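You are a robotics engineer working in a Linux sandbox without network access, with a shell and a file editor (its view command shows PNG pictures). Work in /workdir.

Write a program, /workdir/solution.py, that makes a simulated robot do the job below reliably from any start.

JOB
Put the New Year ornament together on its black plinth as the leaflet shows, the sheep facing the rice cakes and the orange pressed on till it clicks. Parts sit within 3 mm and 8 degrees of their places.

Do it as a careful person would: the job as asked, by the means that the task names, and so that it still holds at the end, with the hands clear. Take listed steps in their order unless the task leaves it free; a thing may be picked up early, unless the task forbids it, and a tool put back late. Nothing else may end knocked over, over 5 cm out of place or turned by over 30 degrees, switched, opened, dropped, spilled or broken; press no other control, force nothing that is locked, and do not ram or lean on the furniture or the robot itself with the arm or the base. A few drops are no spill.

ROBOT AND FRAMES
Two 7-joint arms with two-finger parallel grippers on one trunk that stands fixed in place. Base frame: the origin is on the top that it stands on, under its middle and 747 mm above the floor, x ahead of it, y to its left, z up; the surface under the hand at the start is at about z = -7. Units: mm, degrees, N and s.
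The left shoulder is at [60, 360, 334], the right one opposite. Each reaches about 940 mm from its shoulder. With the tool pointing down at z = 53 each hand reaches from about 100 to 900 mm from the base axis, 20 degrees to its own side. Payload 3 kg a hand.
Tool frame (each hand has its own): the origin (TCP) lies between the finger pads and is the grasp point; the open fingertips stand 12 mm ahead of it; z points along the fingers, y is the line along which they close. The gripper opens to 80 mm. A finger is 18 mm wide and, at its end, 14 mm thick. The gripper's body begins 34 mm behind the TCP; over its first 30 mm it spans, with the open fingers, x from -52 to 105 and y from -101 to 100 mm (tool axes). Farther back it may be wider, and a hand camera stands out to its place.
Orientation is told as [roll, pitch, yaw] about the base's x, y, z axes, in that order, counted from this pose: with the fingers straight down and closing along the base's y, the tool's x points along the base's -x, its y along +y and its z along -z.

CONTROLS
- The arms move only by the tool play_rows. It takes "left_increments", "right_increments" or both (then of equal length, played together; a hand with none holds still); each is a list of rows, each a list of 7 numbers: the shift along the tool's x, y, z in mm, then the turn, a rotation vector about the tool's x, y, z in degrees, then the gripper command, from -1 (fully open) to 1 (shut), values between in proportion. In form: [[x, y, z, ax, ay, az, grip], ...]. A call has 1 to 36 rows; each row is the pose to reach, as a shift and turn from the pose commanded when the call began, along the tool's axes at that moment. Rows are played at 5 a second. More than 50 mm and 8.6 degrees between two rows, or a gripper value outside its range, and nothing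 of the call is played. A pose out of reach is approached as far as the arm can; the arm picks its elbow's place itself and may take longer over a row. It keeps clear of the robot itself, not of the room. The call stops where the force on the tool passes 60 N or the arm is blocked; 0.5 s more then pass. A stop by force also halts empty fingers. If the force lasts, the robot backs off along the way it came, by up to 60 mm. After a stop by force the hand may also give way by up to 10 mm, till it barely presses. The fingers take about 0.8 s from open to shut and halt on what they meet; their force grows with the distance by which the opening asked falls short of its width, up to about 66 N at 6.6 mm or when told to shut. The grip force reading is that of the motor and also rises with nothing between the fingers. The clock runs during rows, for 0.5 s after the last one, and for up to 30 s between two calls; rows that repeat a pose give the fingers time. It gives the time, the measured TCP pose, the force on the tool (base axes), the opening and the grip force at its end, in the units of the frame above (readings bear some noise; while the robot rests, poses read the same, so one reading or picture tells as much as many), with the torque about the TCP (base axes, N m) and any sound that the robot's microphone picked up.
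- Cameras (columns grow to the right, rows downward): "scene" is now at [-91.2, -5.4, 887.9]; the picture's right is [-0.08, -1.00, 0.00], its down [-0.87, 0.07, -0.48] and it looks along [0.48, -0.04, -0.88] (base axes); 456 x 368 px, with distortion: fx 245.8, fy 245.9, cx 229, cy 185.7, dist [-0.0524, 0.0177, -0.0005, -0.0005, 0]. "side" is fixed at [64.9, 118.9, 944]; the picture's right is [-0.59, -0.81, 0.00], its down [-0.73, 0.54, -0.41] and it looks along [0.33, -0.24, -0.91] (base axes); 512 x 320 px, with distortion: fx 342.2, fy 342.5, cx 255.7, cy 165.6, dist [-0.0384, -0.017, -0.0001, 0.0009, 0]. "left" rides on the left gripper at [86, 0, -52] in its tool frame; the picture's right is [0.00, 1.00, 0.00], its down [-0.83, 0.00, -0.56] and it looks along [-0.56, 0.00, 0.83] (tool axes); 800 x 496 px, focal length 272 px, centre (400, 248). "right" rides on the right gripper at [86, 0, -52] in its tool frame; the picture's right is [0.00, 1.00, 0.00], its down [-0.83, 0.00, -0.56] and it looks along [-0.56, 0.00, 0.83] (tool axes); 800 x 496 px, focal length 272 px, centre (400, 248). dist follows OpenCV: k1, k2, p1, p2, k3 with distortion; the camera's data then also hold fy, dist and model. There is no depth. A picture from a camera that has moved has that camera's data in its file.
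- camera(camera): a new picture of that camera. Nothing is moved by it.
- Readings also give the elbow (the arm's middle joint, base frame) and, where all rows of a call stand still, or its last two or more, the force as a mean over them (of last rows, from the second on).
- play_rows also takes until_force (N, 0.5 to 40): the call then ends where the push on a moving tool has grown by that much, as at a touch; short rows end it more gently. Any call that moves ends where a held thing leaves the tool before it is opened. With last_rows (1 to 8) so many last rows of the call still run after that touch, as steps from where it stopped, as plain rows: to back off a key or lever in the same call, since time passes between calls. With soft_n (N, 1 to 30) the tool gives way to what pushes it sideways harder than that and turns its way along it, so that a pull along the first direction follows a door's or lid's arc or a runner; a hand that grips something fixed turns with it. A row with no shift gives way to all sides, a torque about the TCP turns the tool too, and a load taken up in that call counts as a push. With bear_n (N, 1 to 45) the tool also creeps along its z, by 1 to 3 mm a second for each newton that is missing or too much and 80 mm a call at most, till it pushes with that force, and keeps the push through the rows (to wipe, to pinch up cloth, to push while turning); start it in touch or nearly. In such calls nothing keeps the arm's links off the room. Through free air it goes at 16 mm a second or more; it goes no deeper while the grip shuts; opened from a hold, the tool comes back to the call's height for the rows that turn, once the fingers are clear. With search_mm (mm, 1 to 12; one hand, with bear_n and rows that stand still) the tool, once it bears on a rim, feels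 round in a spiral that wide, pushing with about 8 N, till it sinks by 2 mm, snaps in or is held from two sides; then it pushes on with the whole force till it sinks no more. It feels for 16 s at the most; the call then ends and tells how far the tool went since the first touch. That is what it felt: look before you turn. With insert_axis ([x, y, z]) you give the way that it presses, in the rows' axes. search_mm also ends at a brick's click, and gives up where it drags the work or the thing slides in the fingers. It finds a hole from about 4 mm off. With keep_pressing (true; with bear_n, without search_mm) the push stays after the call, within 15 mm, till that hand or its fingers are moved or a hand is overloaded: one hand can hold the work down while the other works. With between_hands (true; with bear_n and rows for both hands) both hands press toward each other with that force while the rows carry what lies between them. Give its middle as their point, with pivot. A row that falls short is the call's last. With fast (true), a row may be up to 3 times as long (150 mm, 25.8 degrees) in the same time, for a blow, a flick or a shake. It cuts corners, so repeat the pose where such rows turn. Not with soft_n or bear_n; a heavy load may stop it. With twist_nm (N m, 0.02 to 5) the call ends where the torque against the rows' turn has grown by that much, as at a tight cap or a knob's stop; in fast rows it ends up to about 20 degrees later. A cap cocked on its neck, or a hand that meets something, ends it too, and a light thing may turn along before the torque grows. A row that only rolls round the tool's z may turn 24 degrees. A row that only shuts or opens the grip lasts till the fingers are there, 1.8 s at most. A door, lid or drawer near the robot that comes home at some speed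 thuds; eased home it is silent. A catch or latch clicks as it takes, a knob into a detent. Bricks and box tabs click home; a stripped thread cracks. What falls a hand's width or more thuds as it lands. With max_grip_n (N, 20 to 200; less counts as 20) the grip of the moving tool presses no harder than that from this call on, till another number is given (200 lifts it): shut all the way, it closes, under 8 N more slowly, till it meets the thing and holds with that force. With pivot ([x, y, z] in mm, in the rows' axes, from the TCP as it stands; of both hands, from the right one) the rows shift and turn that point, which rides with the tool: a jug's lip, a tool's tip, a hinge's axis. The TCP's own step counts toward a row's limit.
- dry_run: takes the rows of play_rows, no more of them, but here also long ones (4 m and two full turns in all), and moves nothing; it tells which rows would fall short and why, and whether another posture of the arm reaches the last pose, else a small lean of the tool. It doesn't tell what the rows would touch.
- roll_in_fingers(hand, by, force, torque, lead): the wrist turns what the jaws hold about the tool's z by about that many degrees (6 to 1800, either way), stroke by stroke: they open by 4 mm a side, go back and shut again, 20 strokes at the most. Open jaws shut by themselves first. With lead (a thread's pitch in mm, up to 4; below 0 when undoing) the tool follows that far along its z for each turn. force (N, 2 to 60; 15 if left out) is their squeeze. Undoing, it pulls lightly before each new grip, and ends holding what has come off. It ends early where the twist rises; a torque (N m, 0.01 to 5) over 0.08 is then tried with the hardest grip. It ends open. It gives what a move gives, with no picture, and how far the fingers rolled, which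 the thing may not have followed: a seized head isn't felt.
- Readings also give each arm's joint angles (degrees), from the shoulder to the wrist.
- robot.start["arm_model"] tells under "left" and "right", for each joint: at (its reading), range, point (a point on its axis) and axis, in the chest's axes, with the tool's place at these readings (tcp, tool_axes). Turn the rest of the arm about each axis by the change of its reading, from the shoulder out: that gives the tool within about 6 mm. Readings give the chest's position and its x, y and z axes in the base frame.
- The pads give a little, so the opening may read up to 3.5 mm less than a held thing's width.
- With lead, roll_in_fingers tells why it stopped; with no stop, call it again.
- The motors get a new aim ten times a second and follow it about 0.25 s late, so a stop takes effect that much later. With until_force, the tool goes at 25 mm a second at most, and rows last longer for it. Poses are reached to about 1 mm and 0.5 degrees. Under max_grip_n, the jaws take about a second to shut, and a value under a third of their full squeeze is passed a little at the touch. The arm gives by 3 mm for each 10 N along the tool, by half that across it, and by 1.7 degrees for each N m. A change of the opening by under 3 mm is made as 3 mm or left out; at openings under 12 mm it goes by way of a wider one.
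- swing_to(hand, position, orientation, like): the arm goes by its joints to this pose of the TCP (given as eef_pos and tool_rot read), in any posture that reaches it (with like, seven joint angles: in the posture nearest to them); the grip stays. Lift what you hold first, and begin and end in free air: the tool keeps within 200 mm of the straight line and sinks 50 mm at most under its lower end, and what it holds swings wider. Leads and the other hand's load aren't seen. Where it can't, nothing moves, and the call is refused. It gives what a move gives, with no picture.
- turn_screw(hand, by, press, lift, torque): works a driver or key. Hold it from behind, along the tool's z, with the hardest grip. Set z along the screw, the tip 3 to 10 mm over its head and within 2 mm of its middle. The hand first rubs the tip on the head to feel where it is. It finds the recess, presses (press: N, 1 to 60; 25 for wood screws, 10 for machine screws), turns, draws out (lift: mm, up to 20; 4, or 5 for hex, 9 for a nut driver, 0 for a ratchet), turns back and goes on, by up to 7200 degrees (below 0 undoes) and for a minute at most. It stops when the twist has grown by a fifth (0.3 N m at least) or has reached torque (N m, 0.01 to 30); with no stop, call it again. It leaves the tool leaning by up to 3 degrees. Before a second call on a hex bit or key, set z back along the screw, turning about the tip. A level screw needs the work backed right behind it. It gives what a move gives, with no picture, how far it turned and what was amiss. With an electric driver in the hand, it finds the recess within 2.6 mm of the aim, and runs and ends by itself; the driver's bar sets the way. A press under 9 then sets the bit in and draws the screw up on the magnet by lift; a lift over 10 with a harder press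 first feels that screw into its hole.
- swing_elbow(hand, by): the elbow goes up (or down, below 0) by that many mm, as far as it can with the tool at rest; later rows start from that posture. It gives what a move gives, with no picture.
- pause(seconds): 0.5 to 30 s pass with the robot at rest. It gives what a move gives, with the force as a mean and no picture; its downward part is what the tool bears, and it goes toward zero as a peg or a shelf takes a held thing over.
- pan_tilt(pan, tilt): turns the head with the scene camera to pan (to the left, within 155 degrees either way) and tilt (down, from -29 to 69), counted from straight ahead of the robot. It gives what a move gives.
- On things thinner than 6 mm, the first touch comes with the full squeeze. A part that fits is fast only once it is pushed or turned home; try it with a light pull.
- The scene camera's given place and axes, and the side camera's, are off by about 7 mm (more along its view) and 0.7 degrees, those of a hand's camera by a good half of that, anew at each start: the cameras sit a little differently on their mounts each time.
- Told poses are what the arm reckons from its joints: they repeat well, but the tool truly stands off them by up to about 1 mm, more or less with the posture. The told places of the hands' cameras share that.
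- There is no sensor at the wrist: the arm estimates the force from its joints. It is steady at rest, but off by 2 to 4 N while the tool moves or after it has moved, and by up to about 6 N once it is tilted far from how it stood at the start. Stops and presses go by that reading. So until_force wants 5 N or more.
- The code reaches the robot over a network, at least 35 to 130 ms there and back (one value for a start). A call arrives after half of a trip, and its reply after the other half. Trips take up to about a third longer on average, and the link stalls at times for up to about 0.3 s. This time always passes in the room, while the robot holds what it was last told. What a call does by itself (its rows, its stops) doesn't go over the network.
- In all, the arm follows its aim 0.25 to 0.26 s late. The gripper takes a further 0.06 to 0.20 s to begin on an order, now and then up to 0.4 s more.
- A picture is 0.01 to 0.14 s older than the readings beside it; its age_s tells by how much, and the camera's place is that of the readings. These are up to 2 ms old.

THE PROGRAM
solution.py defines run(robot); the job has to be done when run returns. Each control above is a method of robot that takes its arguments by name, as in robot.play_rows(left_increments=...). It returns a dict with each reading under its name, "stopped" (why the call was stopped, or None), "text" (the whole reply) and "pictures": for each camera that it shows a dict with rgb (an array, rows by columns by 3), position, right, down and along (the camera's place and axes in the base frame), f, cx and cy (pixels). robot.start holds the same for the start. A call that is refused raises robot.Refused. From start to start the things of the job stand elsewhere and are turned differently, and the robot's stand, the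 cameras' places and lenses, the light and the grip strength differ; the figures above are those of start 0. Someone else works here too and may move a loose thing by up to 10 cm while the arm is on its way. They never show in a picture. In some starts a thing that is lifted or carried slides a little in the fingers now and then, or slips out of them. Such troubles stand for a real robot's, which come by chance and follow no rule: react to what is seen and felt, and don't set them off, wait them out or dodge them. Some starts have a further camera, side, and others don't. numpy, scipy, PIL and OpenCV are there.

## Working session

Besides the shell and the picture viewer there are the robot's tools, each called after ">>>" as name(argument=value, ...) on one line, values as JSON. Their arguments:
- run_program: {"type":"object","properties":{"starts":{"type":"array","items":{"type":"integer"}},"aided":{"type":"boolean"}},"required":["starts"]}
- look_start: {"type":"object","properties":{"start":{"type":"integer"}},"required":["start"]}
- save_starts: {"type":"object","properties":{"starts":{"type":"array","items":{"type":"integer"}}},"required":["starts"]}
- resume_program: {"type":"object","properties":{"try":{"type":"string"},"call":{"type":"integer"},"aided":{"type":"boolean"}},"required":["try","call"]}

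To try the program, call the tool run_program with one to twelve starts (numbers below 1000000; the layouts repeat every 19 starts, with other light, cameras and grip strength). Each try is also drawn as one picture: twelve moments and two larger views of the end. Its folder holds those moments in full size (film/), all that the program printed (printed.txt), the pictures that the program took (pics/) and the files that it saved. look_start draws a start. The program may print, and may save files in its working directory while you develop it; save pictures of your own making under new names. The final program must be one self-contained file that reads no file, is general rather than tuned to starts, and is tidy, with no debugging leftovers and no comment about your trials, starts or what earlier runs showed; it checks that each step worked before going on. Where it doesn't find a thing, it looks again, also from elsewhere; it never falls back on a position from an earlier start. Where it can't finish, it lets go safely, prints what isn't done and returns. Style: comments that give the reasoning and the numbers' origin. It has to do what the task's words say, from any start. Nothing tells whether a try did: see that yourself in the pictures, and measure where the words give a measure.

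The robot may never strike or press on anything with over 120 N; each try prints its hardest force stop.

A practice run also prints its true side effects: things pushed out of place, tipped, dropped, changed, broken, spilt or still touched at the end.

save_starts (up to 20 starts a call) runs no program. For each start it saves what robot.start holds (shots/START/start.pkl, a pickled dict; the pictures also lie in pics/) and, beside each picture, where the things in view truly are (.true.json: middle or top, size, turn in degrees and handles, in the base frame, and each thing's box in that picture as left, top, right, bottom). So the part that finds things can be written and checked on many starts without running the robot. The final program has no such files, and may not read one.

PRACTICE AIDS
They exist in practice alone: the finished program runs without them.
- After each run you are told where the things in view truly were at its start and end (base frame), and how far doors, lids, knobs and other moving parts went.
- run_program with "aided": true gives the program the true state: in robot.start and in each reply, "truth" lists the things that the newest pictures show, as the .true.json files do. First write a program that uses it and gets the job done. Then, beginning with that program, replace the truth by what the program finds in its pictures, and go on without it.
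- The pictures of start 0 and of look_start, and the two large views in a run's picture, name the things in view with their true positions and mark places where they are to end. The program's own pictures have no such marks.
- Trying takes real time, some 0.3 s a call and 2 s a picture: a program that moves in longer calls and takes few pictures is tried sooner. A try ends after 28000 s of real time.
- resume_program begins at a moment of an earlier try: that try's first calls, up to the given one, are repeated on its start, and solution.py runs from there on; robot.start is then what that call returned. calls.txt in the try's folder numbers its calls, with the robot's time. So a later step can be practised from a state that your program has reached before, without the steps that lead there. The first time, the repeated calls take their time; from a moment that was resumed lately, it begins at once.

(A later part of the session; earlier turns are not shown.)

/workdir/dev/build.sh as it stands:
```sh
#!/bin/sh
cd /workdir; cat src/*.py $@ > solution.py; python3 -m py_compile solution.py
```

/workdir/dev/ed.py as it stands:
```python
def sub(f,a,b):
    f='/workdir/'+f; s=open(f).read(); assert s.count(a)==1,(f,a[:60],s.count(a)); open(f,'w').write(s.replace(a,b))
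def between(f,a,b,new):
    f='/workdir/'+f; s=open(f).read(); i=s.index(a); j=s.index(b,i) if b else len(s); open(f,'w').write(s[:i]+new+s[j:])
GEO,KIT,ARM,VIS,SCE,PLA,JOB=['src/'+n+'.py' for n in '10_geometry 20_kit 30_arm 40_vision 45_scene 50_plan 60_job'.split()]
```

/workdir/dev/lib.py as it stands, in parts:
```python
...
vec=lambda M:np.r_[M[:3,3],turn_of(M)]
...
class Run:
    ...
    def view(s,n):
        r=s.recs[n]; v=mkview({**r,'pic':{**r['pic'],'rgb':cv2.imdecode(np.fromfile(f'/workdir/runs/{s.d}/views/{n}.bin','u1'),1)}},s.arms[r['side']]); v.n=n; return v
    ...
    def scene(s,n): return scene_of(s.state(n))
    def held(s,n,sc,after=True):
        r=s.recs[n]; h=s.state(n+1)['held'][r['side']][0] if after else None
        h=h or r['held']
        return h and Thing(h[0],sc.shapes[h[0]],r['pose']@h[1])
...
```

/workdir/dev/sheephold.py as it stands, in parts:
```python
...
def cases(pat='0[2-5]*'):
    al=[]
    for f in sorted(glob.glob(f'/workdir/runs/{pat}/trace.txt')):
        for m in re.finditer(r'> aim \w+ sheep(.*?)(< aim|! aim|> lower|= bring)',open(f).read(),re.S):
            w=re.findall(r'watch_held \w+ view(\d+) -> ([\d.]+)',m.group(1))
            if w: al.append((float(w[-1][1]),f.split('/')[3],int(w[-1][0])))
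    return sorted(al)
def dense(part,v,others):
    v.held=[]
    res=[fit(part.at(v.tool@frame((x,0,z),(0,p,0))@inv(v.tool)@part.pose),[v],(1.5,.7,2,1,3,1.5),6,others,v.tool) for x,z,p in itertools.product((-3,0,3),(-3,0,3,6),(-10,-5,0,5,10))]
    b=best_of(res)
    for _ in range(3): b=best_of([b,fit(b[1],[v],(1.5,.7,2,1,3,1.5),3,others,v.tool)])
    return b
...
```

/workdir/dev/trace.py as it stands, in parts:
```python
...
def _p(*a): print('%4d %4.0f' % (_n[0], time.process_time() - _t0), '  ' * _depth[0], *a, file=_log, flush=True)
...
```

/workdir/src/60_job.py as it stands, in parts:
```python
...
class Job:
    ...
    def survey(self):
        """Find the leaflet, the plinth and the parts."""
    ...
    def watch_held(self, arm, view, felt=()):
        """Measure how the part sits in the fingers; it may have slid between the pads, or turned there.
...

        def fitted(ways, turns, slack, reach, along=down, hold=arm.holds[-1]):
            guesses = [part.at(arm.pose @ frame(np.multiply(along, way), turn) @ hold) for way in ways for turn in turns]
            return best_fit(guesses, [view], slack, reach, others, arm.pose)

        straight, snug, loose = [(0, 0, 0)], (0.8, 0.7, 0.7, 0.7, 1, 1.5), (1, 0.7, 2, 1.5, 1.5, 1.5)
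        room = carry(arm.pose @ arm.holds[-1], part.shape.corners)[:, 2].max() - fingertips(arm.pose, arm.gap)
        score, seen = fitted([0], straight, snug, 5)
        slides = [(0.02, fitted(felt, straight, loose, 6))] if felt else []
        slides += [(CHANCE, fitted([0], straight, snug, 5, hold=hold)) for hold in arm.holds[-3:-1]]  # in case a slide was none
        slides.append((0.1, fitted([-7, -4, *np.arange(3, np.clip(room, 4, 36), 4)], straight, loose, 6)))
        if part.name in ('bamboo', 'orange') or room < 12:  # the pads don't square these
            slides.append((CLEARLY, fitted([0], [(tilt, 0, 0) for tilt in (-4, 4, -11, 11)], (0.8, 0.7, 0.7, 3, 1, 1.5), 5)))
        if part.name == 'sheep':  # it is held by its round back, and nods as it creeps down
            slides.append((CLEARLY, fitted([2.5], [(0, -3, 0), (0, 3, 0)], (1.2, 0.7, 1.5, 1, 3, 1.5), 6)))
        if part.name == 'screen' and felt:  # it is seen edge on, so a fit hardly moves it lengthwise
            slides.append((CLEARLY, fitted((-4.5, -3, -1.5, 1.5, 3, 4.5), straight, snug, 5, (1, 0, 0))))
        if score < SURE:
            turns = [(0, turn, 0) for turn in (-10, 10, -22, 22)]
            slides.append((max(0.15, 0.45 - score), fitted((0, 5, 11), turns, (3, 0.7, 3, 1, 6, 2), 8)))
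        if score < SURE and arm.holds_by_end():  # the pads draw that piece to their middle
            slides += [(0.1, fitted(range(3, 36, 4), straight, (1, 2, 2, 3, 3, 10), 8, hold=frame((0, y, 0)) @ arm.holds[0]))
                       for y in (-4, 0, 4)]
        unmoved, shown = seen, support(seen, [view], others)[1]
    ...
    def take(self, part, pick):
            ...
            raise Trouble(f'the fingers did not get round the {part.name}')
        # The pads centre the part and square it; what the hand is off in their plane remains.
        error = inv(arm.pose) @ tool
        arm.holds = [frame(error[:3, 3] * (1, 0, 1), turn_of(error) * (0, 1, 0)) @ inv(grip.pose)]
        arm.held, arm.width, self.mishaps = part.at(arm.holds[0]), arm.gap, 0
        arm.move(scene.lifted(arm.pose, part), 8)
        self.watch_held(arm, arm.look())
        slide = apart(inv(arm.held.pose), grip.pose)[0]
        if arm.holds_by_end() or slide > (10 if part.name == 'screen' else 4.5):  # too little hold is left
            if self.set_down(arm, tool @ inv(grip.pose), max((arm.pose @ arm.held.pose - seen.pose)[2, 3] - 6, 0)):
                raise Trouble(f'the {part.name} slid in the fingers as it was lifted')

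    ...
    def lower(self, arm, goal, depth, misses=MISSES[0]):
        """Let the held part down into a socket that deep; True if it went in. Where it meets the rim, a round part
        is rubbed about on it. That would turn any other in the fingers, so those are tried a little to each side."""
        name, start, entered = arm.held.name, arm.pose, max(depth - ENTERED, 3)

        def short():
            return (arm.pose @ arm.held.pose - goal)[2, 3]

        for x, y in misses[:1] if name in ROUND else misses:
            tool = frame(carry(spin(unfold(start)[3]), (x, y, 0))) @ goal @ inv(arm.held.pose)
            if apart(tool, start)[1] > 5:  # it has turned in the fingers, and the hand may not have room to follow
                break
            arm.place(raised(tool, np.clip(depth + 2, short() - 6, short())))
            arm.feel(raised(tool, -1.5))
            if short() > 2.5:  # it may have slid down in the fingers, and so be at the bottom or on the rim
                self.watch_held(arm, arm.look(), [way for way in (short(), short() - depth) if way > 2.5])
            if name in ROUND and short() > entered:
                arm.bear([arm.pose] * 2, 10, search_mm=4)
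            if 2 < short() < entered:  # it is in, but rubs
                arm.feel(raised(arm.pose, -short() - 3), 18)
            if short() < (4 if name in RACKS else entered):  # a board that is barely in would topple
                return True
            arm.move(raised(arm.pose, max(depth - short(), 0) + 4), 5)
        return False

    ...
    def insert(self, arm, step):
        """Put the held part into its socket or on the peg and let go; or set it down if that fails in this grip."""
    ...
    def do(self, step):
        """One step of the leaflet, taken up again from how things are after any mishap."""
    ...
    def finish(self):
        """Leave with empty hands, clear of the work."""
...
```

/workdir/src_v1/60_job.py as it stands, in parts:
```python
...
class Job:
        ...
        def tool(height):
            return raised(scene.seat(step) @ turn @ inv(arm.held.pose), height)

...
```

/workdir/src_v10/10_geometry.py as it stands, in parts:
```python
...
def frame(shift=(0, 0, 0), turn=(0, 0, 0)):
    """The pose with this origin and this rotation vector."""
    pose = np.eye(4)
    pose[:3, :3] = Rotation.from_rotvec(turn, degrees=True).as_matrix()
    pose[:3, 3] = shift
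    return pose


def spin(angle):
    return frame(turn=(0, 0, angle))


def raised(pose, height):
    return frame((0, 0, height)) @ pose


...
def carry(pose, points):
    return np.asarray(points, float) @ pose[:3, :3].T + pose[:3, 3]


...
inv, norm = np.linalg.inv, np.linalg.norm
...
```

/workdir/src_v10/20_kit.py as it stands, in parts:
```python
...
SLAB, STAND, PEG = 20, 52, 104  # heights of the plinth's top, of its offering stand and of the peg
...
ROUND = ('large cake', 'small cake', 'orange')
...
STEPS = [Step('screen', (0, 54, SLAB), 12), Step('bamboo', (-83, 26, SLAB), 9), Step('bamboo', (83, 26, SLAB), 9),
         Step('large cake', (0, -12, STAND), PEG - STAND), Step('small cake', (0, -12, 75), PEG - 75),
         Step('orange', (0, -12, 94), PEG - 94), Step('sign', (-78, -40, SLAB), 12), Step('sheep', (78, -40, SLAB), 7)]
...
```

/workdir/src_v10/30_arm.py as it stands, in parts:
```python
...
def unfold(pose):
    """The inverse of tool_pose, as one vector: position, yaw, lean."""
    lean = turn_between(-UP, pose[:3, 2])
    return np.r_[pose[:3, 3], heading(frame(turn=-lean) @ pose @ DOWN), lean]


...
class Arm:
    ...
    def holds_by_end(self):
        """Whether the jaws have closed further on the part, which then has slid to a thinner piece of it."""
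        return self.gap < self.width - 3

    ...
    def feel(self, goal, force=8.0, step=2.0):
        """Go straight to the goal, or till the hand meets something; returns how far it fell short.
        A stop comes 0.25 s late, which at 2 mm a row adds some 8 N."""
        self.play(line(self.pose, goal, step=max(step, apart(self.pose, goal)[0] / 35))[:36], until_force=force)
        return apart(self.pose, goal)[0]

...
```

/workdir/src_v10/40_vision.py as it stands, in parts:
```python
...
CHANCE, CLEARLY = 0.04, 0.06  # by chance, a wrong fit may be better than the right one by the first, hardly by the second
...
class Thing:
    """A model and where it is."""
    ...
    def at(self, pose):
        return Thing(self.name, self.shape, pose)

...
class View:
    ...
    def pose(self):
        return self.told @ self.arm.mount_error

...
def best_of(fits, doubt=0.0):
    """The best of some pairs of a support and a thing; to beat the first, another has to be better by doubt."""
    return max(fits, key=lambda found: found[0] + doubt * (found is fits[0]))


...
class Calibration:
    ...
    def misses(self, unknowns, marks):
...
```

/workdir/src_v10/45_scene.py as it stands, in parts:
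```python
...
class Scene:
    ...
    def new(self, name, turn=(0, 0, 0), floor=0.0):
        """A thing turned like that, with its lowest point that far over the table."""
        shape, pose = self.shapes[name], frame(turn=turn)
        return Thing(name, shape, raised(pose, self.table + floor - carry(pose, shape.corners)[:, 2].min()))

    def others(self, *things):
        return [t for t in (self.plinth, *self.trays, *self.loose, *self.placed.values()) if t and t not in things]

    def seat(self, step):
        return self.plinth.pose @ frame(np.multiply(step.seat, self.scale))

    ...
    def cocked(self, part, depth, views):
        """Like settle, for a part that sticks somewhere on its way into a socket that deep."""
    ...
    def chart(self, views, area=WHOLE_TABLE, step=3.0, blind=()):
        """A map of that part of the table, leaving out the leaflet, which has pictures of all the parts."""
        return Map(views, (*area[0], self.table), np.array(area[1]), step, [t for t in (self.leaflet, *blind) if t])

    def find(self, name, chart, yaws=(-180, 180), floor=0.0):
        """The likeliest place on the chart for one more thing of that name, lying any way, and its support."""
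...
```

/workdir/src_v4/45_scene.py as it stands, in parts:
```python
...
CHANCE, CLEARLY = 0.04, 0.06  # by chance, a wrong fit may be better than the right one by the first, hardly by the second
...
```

View /workdir/v/a.png

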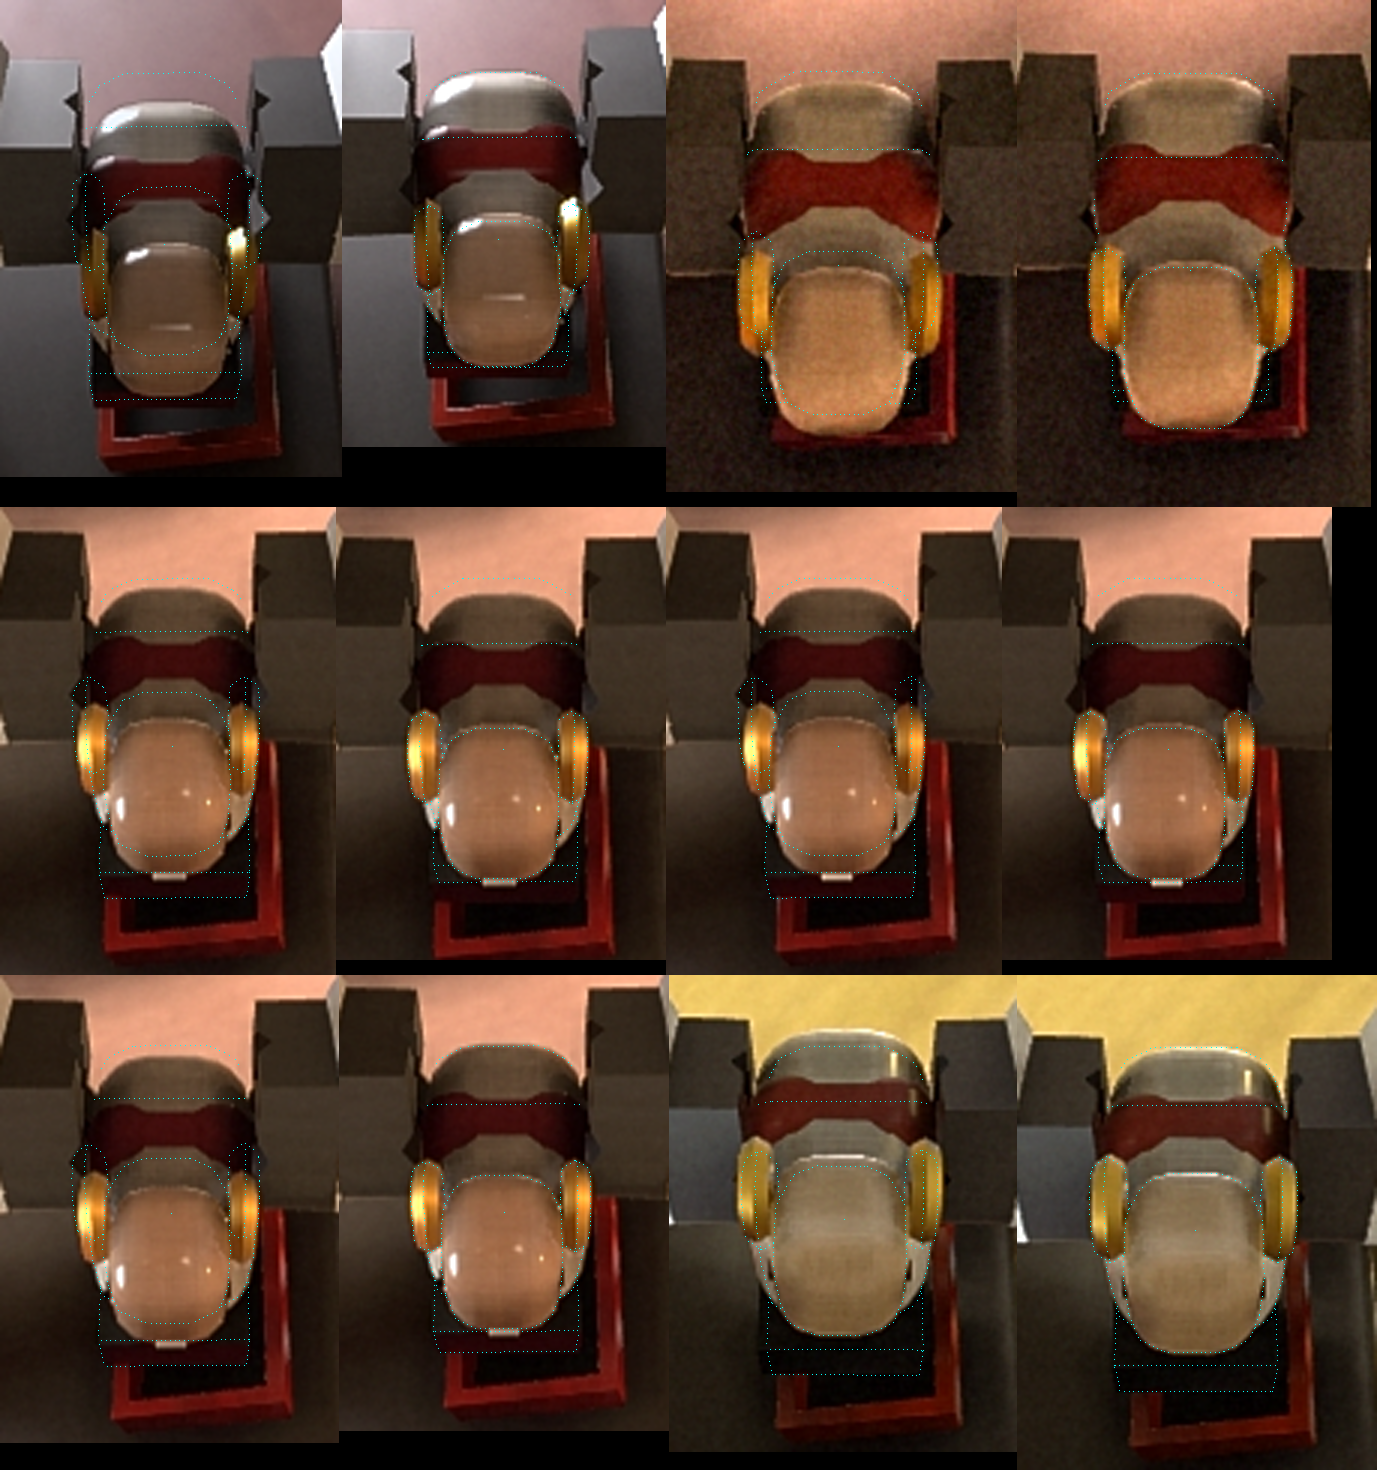

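```bash
cd /workdir; export OMP_NUM_THREADS=1 OPENBLAS_NUM_THREADS=1
python3 - <<'E'
import sys; sys.path.insert(0,'dev')
from ed import *
sub(JOB,"""        if part.name == 'sheep':  # it is held by its round back, and nods as it creeps down
            slides.append((CLEARLY, fitted([2.5], [(0, -3, 0), (0, 3, 0)], (1.2, 0.7, 1.5, 1, 3, 1.5), 6)))
""","")
sub(JOB,"""        slides = [(0.02, fitted(felt, straight, loose, 6))] if felt else []
""","""        slides = [(0.02, fitted(felt, straight, loose, 6))] if felt else []
        if part.name == 'sheep':  # held by its round back, it often creeps and nods; 2 degrees take its base 1 mm off
            slides.append((0.02, fitted((0, 3, 6, -3), [(0, nod, 0) for nod in (0, -5, -10, 5)], (1.5, 0.7, 2, 1, 3, 1.5), 6)))
""")
E
cat > /tmp/s8.py <<'E'
exec(open('/workdir/dev/sheephold.py').read())
C=cases(); k=int(sys.argv[1]); errs=[]
for s,d,n in C[k::2]:
    R=Run(d); m=n
    while R.recs[m-1]['held'] and R.recs[m-1]['held'][0]=='sheep': m-=1
    if n-m>7: continue
    job=Job.__new__(Job); out=[]
    for i in range(m,n+1):
        job.scene=sc=R.scene(i); arm=R.arms[R.recs[i]['side']]
        if i==m: arm.held=Thing('sheep',sc.shapes['sheep'],R.recs[i]['held'][1]); arm.holds=[arm.held.pose]; arm.width=R.recs[i]['gap']; arm.holds_by_end=lambda:False
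        v=R.view(i); sco=job.watch_held(arm,v); out.append('%.1f'%(inv(arm.holds[0])@arm.held.pose)[0,3])
    part=arm.held.at(v.tool@arm.held.pose); b=dense(part.at(v.tool@arm.holds[0]),v,sc.others()); e=vec(inv(part.pose)@b[1].pose); errs.append(abs(e[0]))
    if abs(float(out[-1]))>0.9 or abs(e[0])>0.9: print(d[:3],d[9:],n,'%.2f>%.2f/%.2f'%(s,sco,b[0]),'base x',*out,'| dense-new %.1f'%e[0],flush=True)
print(len(errs),np.percentile(errs,(50,90,100)))
E
python3 /tmp/s8.py 0 > /tmp/o0 & python3 /tmp/s8.py 1 > /tmp/o1; wait; cat /tmp/o0 /tmp/o1; grep -n "def approach" -A16 src/60_job.py
```

```text
052 139 81 0.08>0.36/0.35 base x -0.3 1.9 4.3 5.9 | dense-new -4.1
024 71 120 0.16>0.27/0.28 base x -0.5 1.5 1.6 1.8 | dense-new 3.3
022 53 84 0.21>0.35/0.36 base x 0.1 1.7 1.5 1.7 | dense-new -0.3
021 35 82 0.23>0.39/0.39 base x -0.6 0.8 0.3 1.1 | dense-new 0.2
021 41 85 0.24>0.32/0.31 base x -0.2 0.9 0.9 0.7 | dense-new 3.4
020 31 83 0.28>0.32/0.33 base x 0.7 2.8 2.1 2.7 | dense-new -0.6
021 45 80 0.30>0.32/0.33 base x -0.1 -0.2 -0.2 -0.0 | dense-new 1.9
052 140 121 0.31>0.31/0.32 base x -0.1 -0.0 -0.0 0.1 | dense-new 2.0
050 115 96 0.32>0.41/0.41 base x -0.0 0.4 0.4 3.1 | dense-new 0.5
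021 40 103 0.33>0.33/0.37 base x -1.5 -1.7 -2.3 -2.1 | dense-new 3.6
041 85 90 0.33>0.35/0.36 base x -0.4 0.9 0.1 0.1 | dense-new 0.9
037 16 151 0.35>0.37/0.37 base x 0.0 -1.1 -1.4 -1.4 | dense-new 0.1
052 135 122 0.35>0.36/0.37 base x -0.2 -0.2 -0.3 -0.0 | dense-new 1.6
035 18 190 0.37>0.41/0.42 base x -0.3 1.5 1.0 1.0 | dense-new -0.2
041 80 81 0.41>0.42/0.43 base x 0.3 -0.3 0.9 1.2 | dense-new 0.0
022 57 86 0.42>0.45/0.45 base x -0.7 -0.6 -0.9 -1.8 | dense-new 2.9
052 138 174 0.52>0.52/0.54 base x 1.9 1.3 1.4 1.6 | dense-new -0.2
021 42 88 0.54>0.53/0.45 base x -0.8 1.2 0.8 0.5 0.4 | dense-new 4.3
54 [0.18 2.62 4.33]
052 140 99 0.14>0.35/0.37 base x -0.5 -0.3 -0.2 -2.6 -3.1 -1.2 -1.1 -1.2 | dense-new -0.1
052 135 141 0.19>0.36/0.37 base x 0.7 -2.7 -3.0 -3.3 -3.2 -3.2 -3.4 -3.2 | dense-new 0.1
043 93 104 0.21>0.21/0.24 base x -3.4 -0.7 -0.6 -0.7 | dense-new -2.1
052 140 135 0.23>0.29/0.28 base x 0.1 2.6 2.6 2.6 | dense-new 0.2
020 36 94 0.25>0.27/0.31 base x -0.1 -0.0 -0.2 -0.3 | dense-new 1.2
043 90 97 0.25>0.31/0.31 base x 0.1 1.6 1.7 3.8 | dense-new 0.2
043 91 115 0.27>0.35/0.33 base x -0.2 1.2 0.8 1.2 | dense-new -3.7
046 109 80 0.29>0.32/0.31 base x -0.3 -0.5 -0.3 -0.7 | dense-new 2.4
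041 79 88 0.31>0.35/0.35 base x 0.2 1.5 1.3 1.1 | dense-new -0.1
041 83 92 0.33>0.39/0.39 base x -1.0 -1.1 1.3 0.9 | dense-new -1.8
039 15 119 0.34>0.34/0.37 base x -0.5 -1.3 -1.4 -1.1 | dense-new 0.8
052 139 122 0.35>0.34/0.38 base x 0.1 -0.1 -1.7 -1.8 | dense-new -0.1
041 78 86 0.38>0.37/0.37 base x 0.1 1.8 1.8 1.7 | dense-new -0.0
020 34 84 0.39>0.45/0.47 base x -0.5 -1.3 -1.2 -1.0 | dense-new -0.0
035 5 137 0.39>0.43/0.41 base x 0.2 -0.1 -0.1 -0.2 | dense-new -2.7
052 138 98 0.42>0.47/0.48 base x -0.4 -4.1 -4.3 -4.5 | dense-new -0.2
038 5 99 0.49>0.49/0.47 base x -0.7 -1.0 -1.1 -1.2 | dense-new -0.3
53 [0.16 1.09 3.69]
87:    def approach(self, arm, legs):
88-        """Follow a route, making sure before the way down that nothing there has been moved."""
89-        arm.travel(*legs[:2])
90-        view, held = arm.look(), arm.held
91-        if held and self.watch_held(arm, view) and norm(arm.held.middle - held.middle) > 15:
92-            raise Trouble(f'the {held.name} has slid in the fingers')
93-        for thing in self.recheck([view]):
94-            raise Trouble(f'the {thing.name} has been moved')
95-        arm.travel(legs[2])
96-
97-    # ---- looking
98-
99-    def look_at(self, arm, target, distance, yaw=0.0, pitch=34.0):
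100-        """A picture of the target, or None where the arm can't get there. If need be it is taken from farther off or, where
101-        the robot itself is in the way, aimed past the target; the lens is wide. At this pitch the camera looks straight down."""
102-        pose = spin(yaw) @ frame(turn=(0, pitch, 0)) @ DOWN
103-        for past, way in itertools.product((0, 60, 120) if target[0] < 260 else [0], (distance, distance + 100)):
```

```bash
cd /workdir; export OMP_NUM_THREADS=1 OPENBLAS_NUM_THREADS=1
python3 - <<'E'
import sys; sys.path.insert(0,'dev')
from ed import *
between(JOB,"        if part.name == 'sheep':  # held by its round back","        slides += [(CHANCE, fitted([0], straight, snug, 5, hold=hold))","")
sub(JOB,"""        if part.name == 'screen' and felt:""","""        if part.name == 'sheep':  # it is held by its round back, and nods as it creeps down
            slides.append((CLEARLY, fitted((-3, 0, 3, 6), [(0, nod, 0) for nod in (-10, -5, 0, 5)], (1.5, 0.7, 2, 1, 3, 1.5), 6)))
        if part.name == 'screen' and felt:""")
E
grep -A3000 "INJECT (3" runs/052_start134/trace.txt | grep "> take\|! take\|settle sheep\|= find" | sed 's/Pick(\([a-z]*\) \[[^]]*\]/\1/' | cut -c1-140 | sed -n 1,32p; grep -n "def grounded" -A14 src/45_scene.py; sed -n 84,97p src/45_scene.py
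```

```text
 380  136    > take sheep[227.  165.5  21.   11.4  -8.4 109.1] right grip[  4.5  -0.   27.1 180.    0.   30.   -0. ] w21.6)
 384  136      settle sheep (view90) 0.37 [ 0.06  0.17  0.09 -0.03 -0.31 -0.04]
 386  137      settle sheep (view90, view91) 0.30 [ 0.29  0.14  0.22 -0.15 -0.58 -0.13]
 402  141      ! take the sheep slid in the fingers as it was lifted
 413  145      = find sheep map -> (0.16, sheep[ 40.1 258.3   6.8  10.3 112.7 129.4]) 
 413  151      = find sheep map -> (0.44, sheep[231.4 155.6  17.6  -0.   -0.2 105.1]) 
 413  156      = find sheep map -> (0.42, sheep[231.5 155.8  17.8   0.   -0.2 104.8]) 
 413  161      = find sheep map -> (0.28, sheep[149.6  38.8  -2.5  -0.   -0.  100.5]) 
 417  188    > take sheep[231.4 155.6  17.6  -0.   -0.2 105.1] right grip[  6.5  -0.   30.6 180.    0.   30.   -0. ] w21.6)
 421  188      settle sheep (view99) 0.21 [-0.59  0.48  0.09  0.01 -0.01  4.12]
 421  188      ! take the sheep is not where it was
 433  193      = find sheep map -> (0.19, sheep[ 26.6 261.3   7.6   6.7 117.1 123.7]) 
 433  198      = find sheep map -> (0.42, sheep[231.1 155.7  18.    0.   -0.  106.1]) 
 433  204      = find sheep map -> (0.43, sheep[231.2 155.8  18.1   0.1   0.  105.1]) 
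 433  209      = find sheep map -> (0.42, sheep[231.4 155.9  18.    0.1  -0.  104.6]) 
 437  239    > take sheep[231.2 155.8  18.1   0.1   0.  105.1] right grip[ 5.5  0.  28.8  0.   0.  30.  -0. ] w21.6)
 441  239      settle sheep (view104) 0.37 [-0.04 -0.2   0.01 -0.01 -0.   -0.07]
 443  240      settle sheep (view104, view105) 0.34 [ 0.15 -0.24  0.13 -0.01 -0.02 -0.1 ]
 458  242      ! take the sheep slid in the fingers as it was lifted
 472  244    > take sheep[232.5 161.1  18.4   0.1  -0.1  89.8] right grip[ 6.5  0.  30.6  0.   0.  30.  -0. ] w21.6)
 476  244      settle sheep (view113) 0.43 [-0.62 -0.18  0.31 -0.   -0.02  0.67]
 478  244      settle sheep (view113, view114) 0.34 [-0.58 -0.35  0.36 -0.   -0.02 -0.42]
 494  246      ! take the sheep slid in the fingers as it was lifted
 508  247    > take sheep[233.2 161.5  19.1   0.2  -0.1  90.1] right grip[ 4.8  0.  33.4  0.   0.  15.  -0. ] w21.6)
 512  248      settle sheep (view122) 0.26 [ 0.56 -0.11  0.09 -0.   -0.   -2.08]
 512  248      ! take the sheep is not where it was
 522  252      = find sheep map -> (0.19, sheep[ 15.3 262.8   7.9  11.7 117.3 121.2]) 
 522  256      = find sheep map -> (0.47, sheep[233.5 161.6  20.2   0.   -0.1  90.4]) 
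 522  261      = find sheep map -> (0.47, sheep[233.5 161.6  20.2   0.   -0.1  90.4]) 
 522  266      = find sheep map -> (0.46, sheep[233.5 161.6  20.1  -0.1  -0.1  90.4]) 
 526  267    > take sheep[233.5 161.6  20.2   0.   -0.1  90.4] right grip[  4.8  -0.   33.4 180.    0.   15.   -0. ] w21.6)
 530  267      settle sheep (view127) 0.30 [-3.6  -0.18  0.37 -0.02 -0.   -0.58]
77:    def grounded(self, thing):
78-        """The thing let down on to the table or, if it is a part, on to what is under most of its middle."""
79-        eye = np.array((*thing.middle[:2], self.table + 1000))
80-        rays = np.array(list(itertools.product((-9, 0, 9), (-9, 0, 9), [-1000])), float)
81-        bases = [t for t in self.others() if t not in self.loose] if thing.name in RESTS else []
82-        drop = np.percentile(np.min([base.cast(eye, rays)[0] for base in bases] + [np.ones(9)], 0), 75)
83-        return thing.at(raised(thing.pose, eye[2] - 1000 * drop - thing.bottom))
84-
85-    def settle(self, thing, views, others, off=6.0, shift=(0, 0, 0)):
86-        """Fit a resting thing that is up to off mm out; gives its support and the thing."""
87-        views = nearest(views, thing)
88-        if not views:
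89-            return 0, thing
90-        axis = thing.pose[:3, 2]
91-        rolls = thing.name in ('bamboo', *ROUND) and abs(axis[2]) < 0.3

    def settle(self, thing, views, others, off=6.0, shift=(0, 0, 0)):
        """Fit a resting thing that is up to off mm out; gives its support and the thing."""
        views = nearest(views, thing)
        if not views:
            return 0, thing
        axis = thing.pose[:3, 2]
        rolls = thing.name in ('bamboo', *ROUND) and abs(axis[2]) < 0.3
        tilt = 0.3 if abs(axis[2]) > 0.99 else 4
        pivot, roll = frame(thing.middle) @ spin(np.degrees(np.arctan2(axis[1], axis[0]))), 30 if rolls else tilt
        if thing.name in RACKS and axis[2] > 0.99:  # a board may lean in its rack
            pivot, roll = thing.pose, 2
        slack = off, off, 0.6, roll, tilt, 12 * min(1, 50 / thing.shape.radius)
        reach = np.clip(off * views[0].focal / norm(views[0].pose[:3, 3] - thing.middle), 3, 14)
```

```bash
cd /workdir; sed -n 148,160p src/45_scene.py; grep -n "cocked" src/*.py | cut -c1-160; grep -n "def find_missing" -A34 src/4*.py src/60_job.py | cut -d- -f3- | cut -c1-150
```

```text
                best = best_of(fits)[1]
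                best = self.pin_down(self.grounded(best), chart.views, others, 1.5 * chart.step)[1]
                finds.append(self.best_twin(best, chart.views, others))
                if finds[-1][0] > SURE and name not in (*ROUND, 'sign'):  # those look much the same in other rests
                    break
        return max(finds, key=likelihood, default=(0, None))

    def find_leaflet(self, views, depth=0.6):
        """Look for the leaflet with cameras that may be that far off in depth; True if it is seen. Slid along its foot it
        still fits in part, so what counts is not the share of its outline that is borne out but the length."""
        chart = Map(views, (450, 0, self.table), np.array((350, 450)), 6)
        places = [self.grounded(t) for t in chart.search(self.new('leaflet'), np.arange(-150, -30, 2), 4) + [self.leaflet] if t]
        guesses = [t.at(t.pose @ frame((x, 0, 0), (0, 0, yaw)))  # its printed frame may be taken for its edge
src/45_scene.py:121:    def cocked(self, part, depth, views):
src/45_scene.py:222:        """Places for a part with their supports: in its rack, anywhere on the chart, cocked in the rack, and by or on the plinth."""
src/45_scene.py:228:            yield self.cocked(part, RACK_DEPTH, chart.views)
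src/60_job.py:24:    if len(seen) <= (0 if step.name in ROUND else len(errors) / 2):  # from one side, a cocked part may look right
src/60_job.py:272:        score, seen = scene.cocked(scene.placed.pop(step), step.depth, views[-3:])
src/60_job.py:513:            return self.verify(step, [] if step.name == 'screen' else [arm.look()])  # edge on, a cocked screen looks right
src/45_scene.py:193:    def find_missing(self, views, area=WHOLE_TABLE):
        """Look in the pictures for whatever has no known place. The plinth's colours are much like the
        parts', so it comes last."""
        chart = self.chart(views, area, blind=[self.plinth, *self.placed.values()])
        for _ in range(2 - len(self.trays)):
            self.find_tray(chart)
        for name in self.missing():
            finds = []
            for found in self.candidates(name, chart):
                finds.append(found)
                if found[0] > SURE:
                    break
            score, part = best_of(finds, CHANCE)
            if score > FOUND:
                self.loose.append(self.faced(part, views) if name in RACKS else part)

    def faced(self, board, views):
        """A board's outline doesn't tell how it is turned. Its two faces look the same, so its back stays where it was,
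        or is the face that it lies on. A lying sign's foot is the end with no writing."""
        if board.pose[:3, 1] @ (self.backs.get(board.name, UP) - 2 * UP) < 0:
            board = board.at(board.pose @ spin(180))
        if board.name == 'screen' or board.pose[2, 2] > 0.7:
            return board
        poses = board.pose, board.pose @ frame(2 * board.shape.middle, (0, 180, 0))
        feet = np.array([carry(pose, np.mgrid[-9:10, -3:-2, 5:16].reshape(3, -1).T) for pose in poses])
        seeing = [v for v in views if v.shows(v.project(feet)).all() and not v.hidden(np.vstack(feet), self.others()).any()]
        return board.at(poses[np.argmin(sum(view.tones(view.colours(view.project(feet)))[..., 2].std(1) for view in seeing or views))])

    def candidates(self, name, chart):
        """Places for a part with their supports: in its rack, anywhere on the chart, cocked in the rack, and by or on the plinth."""
        racked = [self.racked(tray) for tray in self.trays if tray.name == name + ' tray']
        for part in racked:
            yield self.pin_down(part, chart.views, self.others(), 2)
        yield self.find(name, chart, floor=FLOOR / 2)
        for part in racked:
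```

```bash
cd /workdir; sed -n 221,232p src/45_scene.py; git status 2>/dev/null | head -3; diff -r src_v10 src | grep -c '^[<>]'; grep -n "nod" src/60_job.py | cut -c1-170
```

```text
    def candidates(self, name, chart):
        """Places for a part with their supports: in its rack, anywhere on the chart, cocked in the rack, and by or on the plinth."""
        racked = [self.racked(tray) for tray in self.trays if tray.name == name + ' tray']
        for part in racked:
            yield self.pin_down(part, chart.views, self.others(), 2)
        yield self.find(name, chart, floor=FLOOR / 2)
        for part in racked:
            yield self.cocked(part, RACK_DEPTH, chart.views)
        chart = self.chart(chart.views, (self.plinth.middle[:2], (190, 190)))
        score, part = best_of([self.find(name, chart, floor=floor) for floor in (0, SLAB, STAND)])
        yield score - 0.08, part
18
213:        if part.name == 'sheep':  # it is held by its round back, and nods as it creeps down
214:            slides.append((CLEARLY, fitted((-3, 0, 3, 6), [(0, nod, 0) for nod in (-10, -5, 0, 5)], (1.5, 0.7, 2, 1, 3, 1.5), 6)))
```

```bash
cd /workdir; export OMP_NUM_THREADS=1 OPENBLAS_NUM_THREADS=1
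python3 - <<'E'
import sys; sys.path.insert(0,'dev')
from ed import *
sub(SCE,"""        score, part = best_of([self.find(name, chart, floor=floor) for floor in (0, SLAB, STAND)])
""","""        sockets = [step for step in STEPS if step.name == name and name not in ROUND and step not in self.placed]
        score, part = best_of([self.find(name, chart, floor=floor) for floor in (0, SLAB, STAND)]
                              + [self.cocked(self.new(name).at(self.seat(step)), step.depth, chart.views) for step in sockets])
""")
sub(JOB,"""        if arm.holds_by_end() or slide > (10 if part.name == 'screen' else 4.5):  # too little hold is left
""","""        rested = part.bottom < scene.table + 15  # and wasn't cocked on the plinth, where it can't be set back
        if arm.holds_by_end() or rested and slide > (10 if part.name == 'screen' else 4.5):  # too little hold is left
""")
sub(JOB,"""        for x, y in misses[:1] if name in ROUND else misses:
            tool = frame(carry(spin(unfold(start)[3]), (x, y, 0))) @ goal @ inv(arm.held.pose)
""","""        def aside(pose, x, y):
            return frame(carry(spin(unfold(start)[3]), (x, y, 0))) @ pose

        for x, y in misses[:1] if name in ROUND else misses:
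            tool = aside(goal @ inv(arm.held.pose), x, y)
""")
sub(JOB,"""            arm.feel(raised(tool, -1.5))
""","""            arm.feel(raised(tool, -1.5))
            if name == 'sheep' and NOD < short() < 5:  # if it has nodded unseen, its base overlaps the rim by up to 5 mm
                arm.feel(aside(raised(arm.pose, 1), -4.5, 0))  # if it hasn't, this only draws the light plinth along
                arm.feel(aside(raised(tool, -1.5), -4.5, 0))
""")
E
cat > dev/nodtest.py <<'E'

# dev only: sheep alone, again and again, with a nod that the program doesn't see
NOD = 1.3; _nod = [None, False]
_grips0 = grips
def grips(name, shape, scale):
    g = _grips0(name, shape, scale)
    return [x for x in g if not _nod[0] is not None or 27 < x.pose[2, 3] < 33 and abs(unfold(x.pose)[5] - 15) < 1 and abs(unfold(x.pose)[3]) < 1]
_insert0, _watch0, _verify0, _let0 = Job.insert, Job.watch_held, Job.verify, Job.let_go
def _ins(self, arm, step):
    if _nod[0] is not None and not _nod[1]:
        arm.held = arm.held.at(frame(turn=(0, _nod[0], 0)) @ arm.held.pose); _nod[:] = None, True
    return _insert0(self, arm, step)
def _watch(self, arm, view, felt=()):
    if not _nod[1]: return _watch0(self, arm, view, felt)
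    if felt and felt[0] < 4.5: arm.held = arm.held.at(frame(-arm.pose[2, :3] * (1, 0, 1) * min(felt[0], 1.5)) @ arm.held.pose)
    return 0.4
def _let(self, arm): _nod[1] = False; return _let0(self, arm)
Job.insert, Job.watch_held, Job.let_go = _ins, _watch, _let
def dev_run(robot):
    global NOD
    job = Job(robot); job.survey(); step, sc = STEPS[-1], job.scene
    job.do(step); g0 = sc.goals; sc.goals = lambda s: [g for g in g0(s) if g[0] > 2.3 or _nod[0] is None and not _nod[1]]
    for nod in 3, 5, 7, 10, -5:
        for NOD in 1.3, 9:
            sc.loose.append(sc.placed.pop(step)); _nod[0] = nod; _p('TRIAL', nod, NOD); job.do(step)
    job.finish()
print = lambda *a, _print=print, **k: _print(*a, **k) if k else _print('PRINT', *a, file=_log)
E
dev/build.sh dev/trace.py dev/nodtest.py
```

```text
(no output)
```

>>> run_program(starts=[132,137,139,124], aided=true)

```text
start 132: the program ran to its end; ended at 2169 s after 1937 calls; force stops 0; side effects: none; picture: runs/053_start132/film.png
truly, at the start (base frame, mm): ornament plinth middle [294.0, -125.0, 50.0], turned 103.0 degrees; large rice cake middle [265.0, 87.0, 17.0], turned -89.0 degrees; small rice cake middle [368.0, -344.0, 15.0], turned -85.0 degrees; gold screen middle [484.0, -396.0, 61.0], turned -85.0 degrees; bamboo decoration middle [194.0, 181.0, 39.0], turned 112.0 degrees; bamboo decoration middle [367.0, -399.0, 44.0], turned 140.0 degrees; greeting sign middle [357.0, 88.0, 36.0], turned -89.0 degrees; clay sheep middle [439.0, -443.0, 25.0], turned 31.0 degrees; wooden orange middle [301.0, 172.0, 17.0], turned 170.0 degrees; ornament leaflet middle [577.0, -71.0, 132.0], turned -77.0 degrees; yuzu soap middle [569.0, 450.0, 29.0], turned 109.0 degrees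; gold screen board middle [420.0, -382.0, 11.0], turned -85.0 degrees; blue t-shirt middle [375.0, 403.0, 11.0], its own corners (two of the hem, then the upper outer ends) [[487.0, 452.0, 11.0], [502.0, 387.0, 8.0], [420.0, 338.0, 9.0], [391.0, 480.0, 11.0]], the middle of its top edge [497.0, 431.0, 7.0], 27% lying open
truly, at the end (base frame, mm): ornament plinth middle [302.0, -127.0, 50.0], turned 97.0 degrees; large rice cake middle [265.0, 87.0, 17.0], turned -89.0 degrees; small rice cake middle [368.0, -344.0, 15.0], turned -85.0 degrees; gold screen middle [484.0, -396.0, 61.0], turned -85.0 degrees; bamboo decoration middle [194.0, 181.0, 39.0], turned 112.0 degrees; bamboo decoration middle [367.0, -399.0, 44.0], turned 140.0 degrees; greeting sign middle [357.0, 88.0, 36.0], turned -89.0 degrees; clay sheep middle [332.0, -51.0, 38.0], turned 97.0 degrees; wooden orange middle [301.0, 172.0, 17.0], turned 170.0 degrees

start 137: the program ran to its end; ended at 835 s after 737 calls; force stops 0; side effects: none; picture: runs/053_start137/film.png
truly, at the start (base frame, mm): ornament plinth middle [318.0, 1.0, 47.0], turned 164.0 degrees; large rice cake middle [335.0, 158.0, 14.0], turned -98.0 degrees; small rice cake middle [249.0, -276.0, 12.0], turned -86.0 degrees; gold screen middle [361.0, -331.0, 57.0], turned -86.0 degrees; bamboo decoration middle [298.0, 304.0, 35.0], turned -76.0 degrees; bamboo decoration middle [315.0, -359.0, 41.0], turned -33.0 degrees; greeting sign middle [424.0, 145.0, 33.0], turned -98.0 degrees; clay sheep middle [229.0, -389.0, 22.0], turned 8.0 degrees; wooden orange middle [507.0, 255.0, 9.0], turned 15.0 degrees; ornament leaflet middle [569.0, -64.0, 130.0], turned -101.0 degrees; blue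 t-shirt middle [544.0, 423.0, 9.0], its own corners (two of the hem, then the upper outer ends) [[667.0, 429.0, 9.0], [657.0, 363.0, 6.0], [563.0, 347.0, 7.0], [587.0, 491.0, 9.0]], the middle of its top edge [668.0, 406.0, 5.0], 27% lying open; rice cake board middle [383.0, 189.0, 9.0], turned -98.0 degrees; yuzu soap middle [742.0, 399.0, 27.0], turned 85.0 degrees
truly, at the end (base frame, mm): ornament plinth middle [326.0, 2.0, 47.0], turned 160.0 degrees; large rice cake middle [335.0, 158.0, 14.0], turned -98.0 degrees; small rice cake middle [249.0, -277.0, 12.0], turned -86.0 degrees; gold screen middle [362.0, -331.0, 57.0], turned -86.0 degrees; bamboo decoration middle [298.0, 304.0, 35.0], turned -76.0 degrees; bamboo decoration middle [315.0, -360.0, 41.0], turned -32.0 degrees; greeting sign middle [424.0, 145.0, 33.0], turned -98.0 degrees; clay sheep middle [272.0, 62.0, 35.0], turned 160.0 degrees; wooden orange middle [507.0, 255.0, 9.0], turned 15.0 degrees

start 139: the program ran to its end; ended at 1332 s after 1187 calls; force stops 0; side effects: none; picture: runs/053_start139/film.png
truly, at the start (base frame, mm): ornament plinth middle [274.0, -64.0, 46.0], turned -106.0 degrees; large rice cake middle [295.0, 161.0, 13.0], turned -81.0 degrees; small rice cake middle [360.0, -244.0, 11.0], turned -86.0 degrees; gold screen middle [472.0, -298.0, 56.0], turned -86.0 degrees; bamboo decoration middle [255.0, 242.0, 40.0], turned -170.0 degrees; bamboo decoration middle [438.0, -337.0, 40.0], turned 97.0 degrees; greeting sign middle [383.0, 176.0, 32.0], turned -81.0 degrees; clay sheep middle [429.0, -228.0, 21.0], turned -28.0 degrees; wooden orange middle [345.0, 311.0, 8.0], turned 33.0 degrees; yuzu soap middle [610.0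, 534.0, 8.0], turned -81.0 degrees; blue t-shirt middle [414.0, 499.0, 8.0], its own corners (two of the hem, then the upper outer ends) [[529.0, 541.0, 8.0], [539.0, 475.0, 5.0], [454.0, 431.0, 6.0], [435.0, 576.0, 8.0]], the middle of its top edge [537.0, 519.0, 4.0], 27% lying open; ornament leaflet middle [592.0, 2.0, 129.0], turned -79.0 degrees; rice cake board middle [330.0, 205.0, 8.0], turned -81.0 degrees; gold screen board middle [410.0, -283.0, 8.0], turned -86.0 degrees
truly, at the end (base frame, mm): ornament plinth middle [273.0, -67.0, 46.0], turned -110.0 degrees; large rice cake middle [295.0, 161.0, 13.0], turned -81.0 degrees; small rice cake middle [360.0, -244.0, 11.0], turned -86.0 degrees; gold screen middle [472.0, -298.0, 56.0], turned -86.0 degrees; bamboo decoration middle [255.0, 242.0, 40.0], turned -170.0 degrees; bamboo decoration middle [438.0, -337.0, 40.0], turned 97.0 degrees; greeting sign middle [383.0, 176.0, 32.0], turned -81.0 degrees; clay sheep middle [213.0, -121.0, 34.0], turned -110.0 degrees; wooden orange middle [345.0, 311.0, 8.0], turned 33.0 degrees

start 124: the program ran to its end; ended at 1303 s after 1187 calls; force stops 0; side effects: none; picture: runs/053_start124/film.png
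truly, at the start (base frame, mm): ornament plinth middle [225.0, -92.0, 43.0], turned -77.0 degrees; large rice cake middle [249.0, 115.0, 9.0], turned -66.0 degrees; small rice cake middle [299.0, -319.0, 7.0], turned -53.0 degrees; gold screen middle [430.0, -302.0, 55.0], turned -53.0 degrees; bamboo decoration middle [178.0, 89.0, 32.0], turned -77.0 degrees; bamboo decoration middle [441.0, -403.0, 32.0], turned -79.0 degrees; greeting sign middle [336.0, 154.0, 29.0], turned -66.0 degrees; clay sheep middle [369.0, -347.0, 17.0], turned 68.0 degrees; wooden orange middle [187.0, 197.0, 9.0], turned -166.0 degrees; ornament leaflet middle [542.0, -27.0, 124.0], turned -78.0 degrees; gold screen board middle [366.0, -325.0, 3.0], turned -53.0 degrees; yuzu soap middle [536.0, 494.0, 11.0], turned -78.0 degrees
truly, at the end (base frame, mm): ornament plinth middle [264.0, -68.0, 43.0], turned -81.0 degrees; large rice cake middle [249.0, 115.0, 9.0], turned -66.0 degrees; small rice cake middle [299.0, -319.0, 7.0], turned -53.0 degrees; gold screen middle [430.0, -302.0, 55.0], turned -53.0 degrees; bamboo decoration middle [178.0, 89.0, 32.0], turned -77.0 degrees; bamboo decoration middle [441.0, -403.0, 32.0], turned -79.0 degrees; greeting sign middle [336.0, 154.0, 29.0], turned -66.0 degrees; clay sheep middle [236.0, -149.0, 31.0], turned -82.0 degrees; wooden orange middle [187.0, 197.0, 9.0], turned -166.0 degrees
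```

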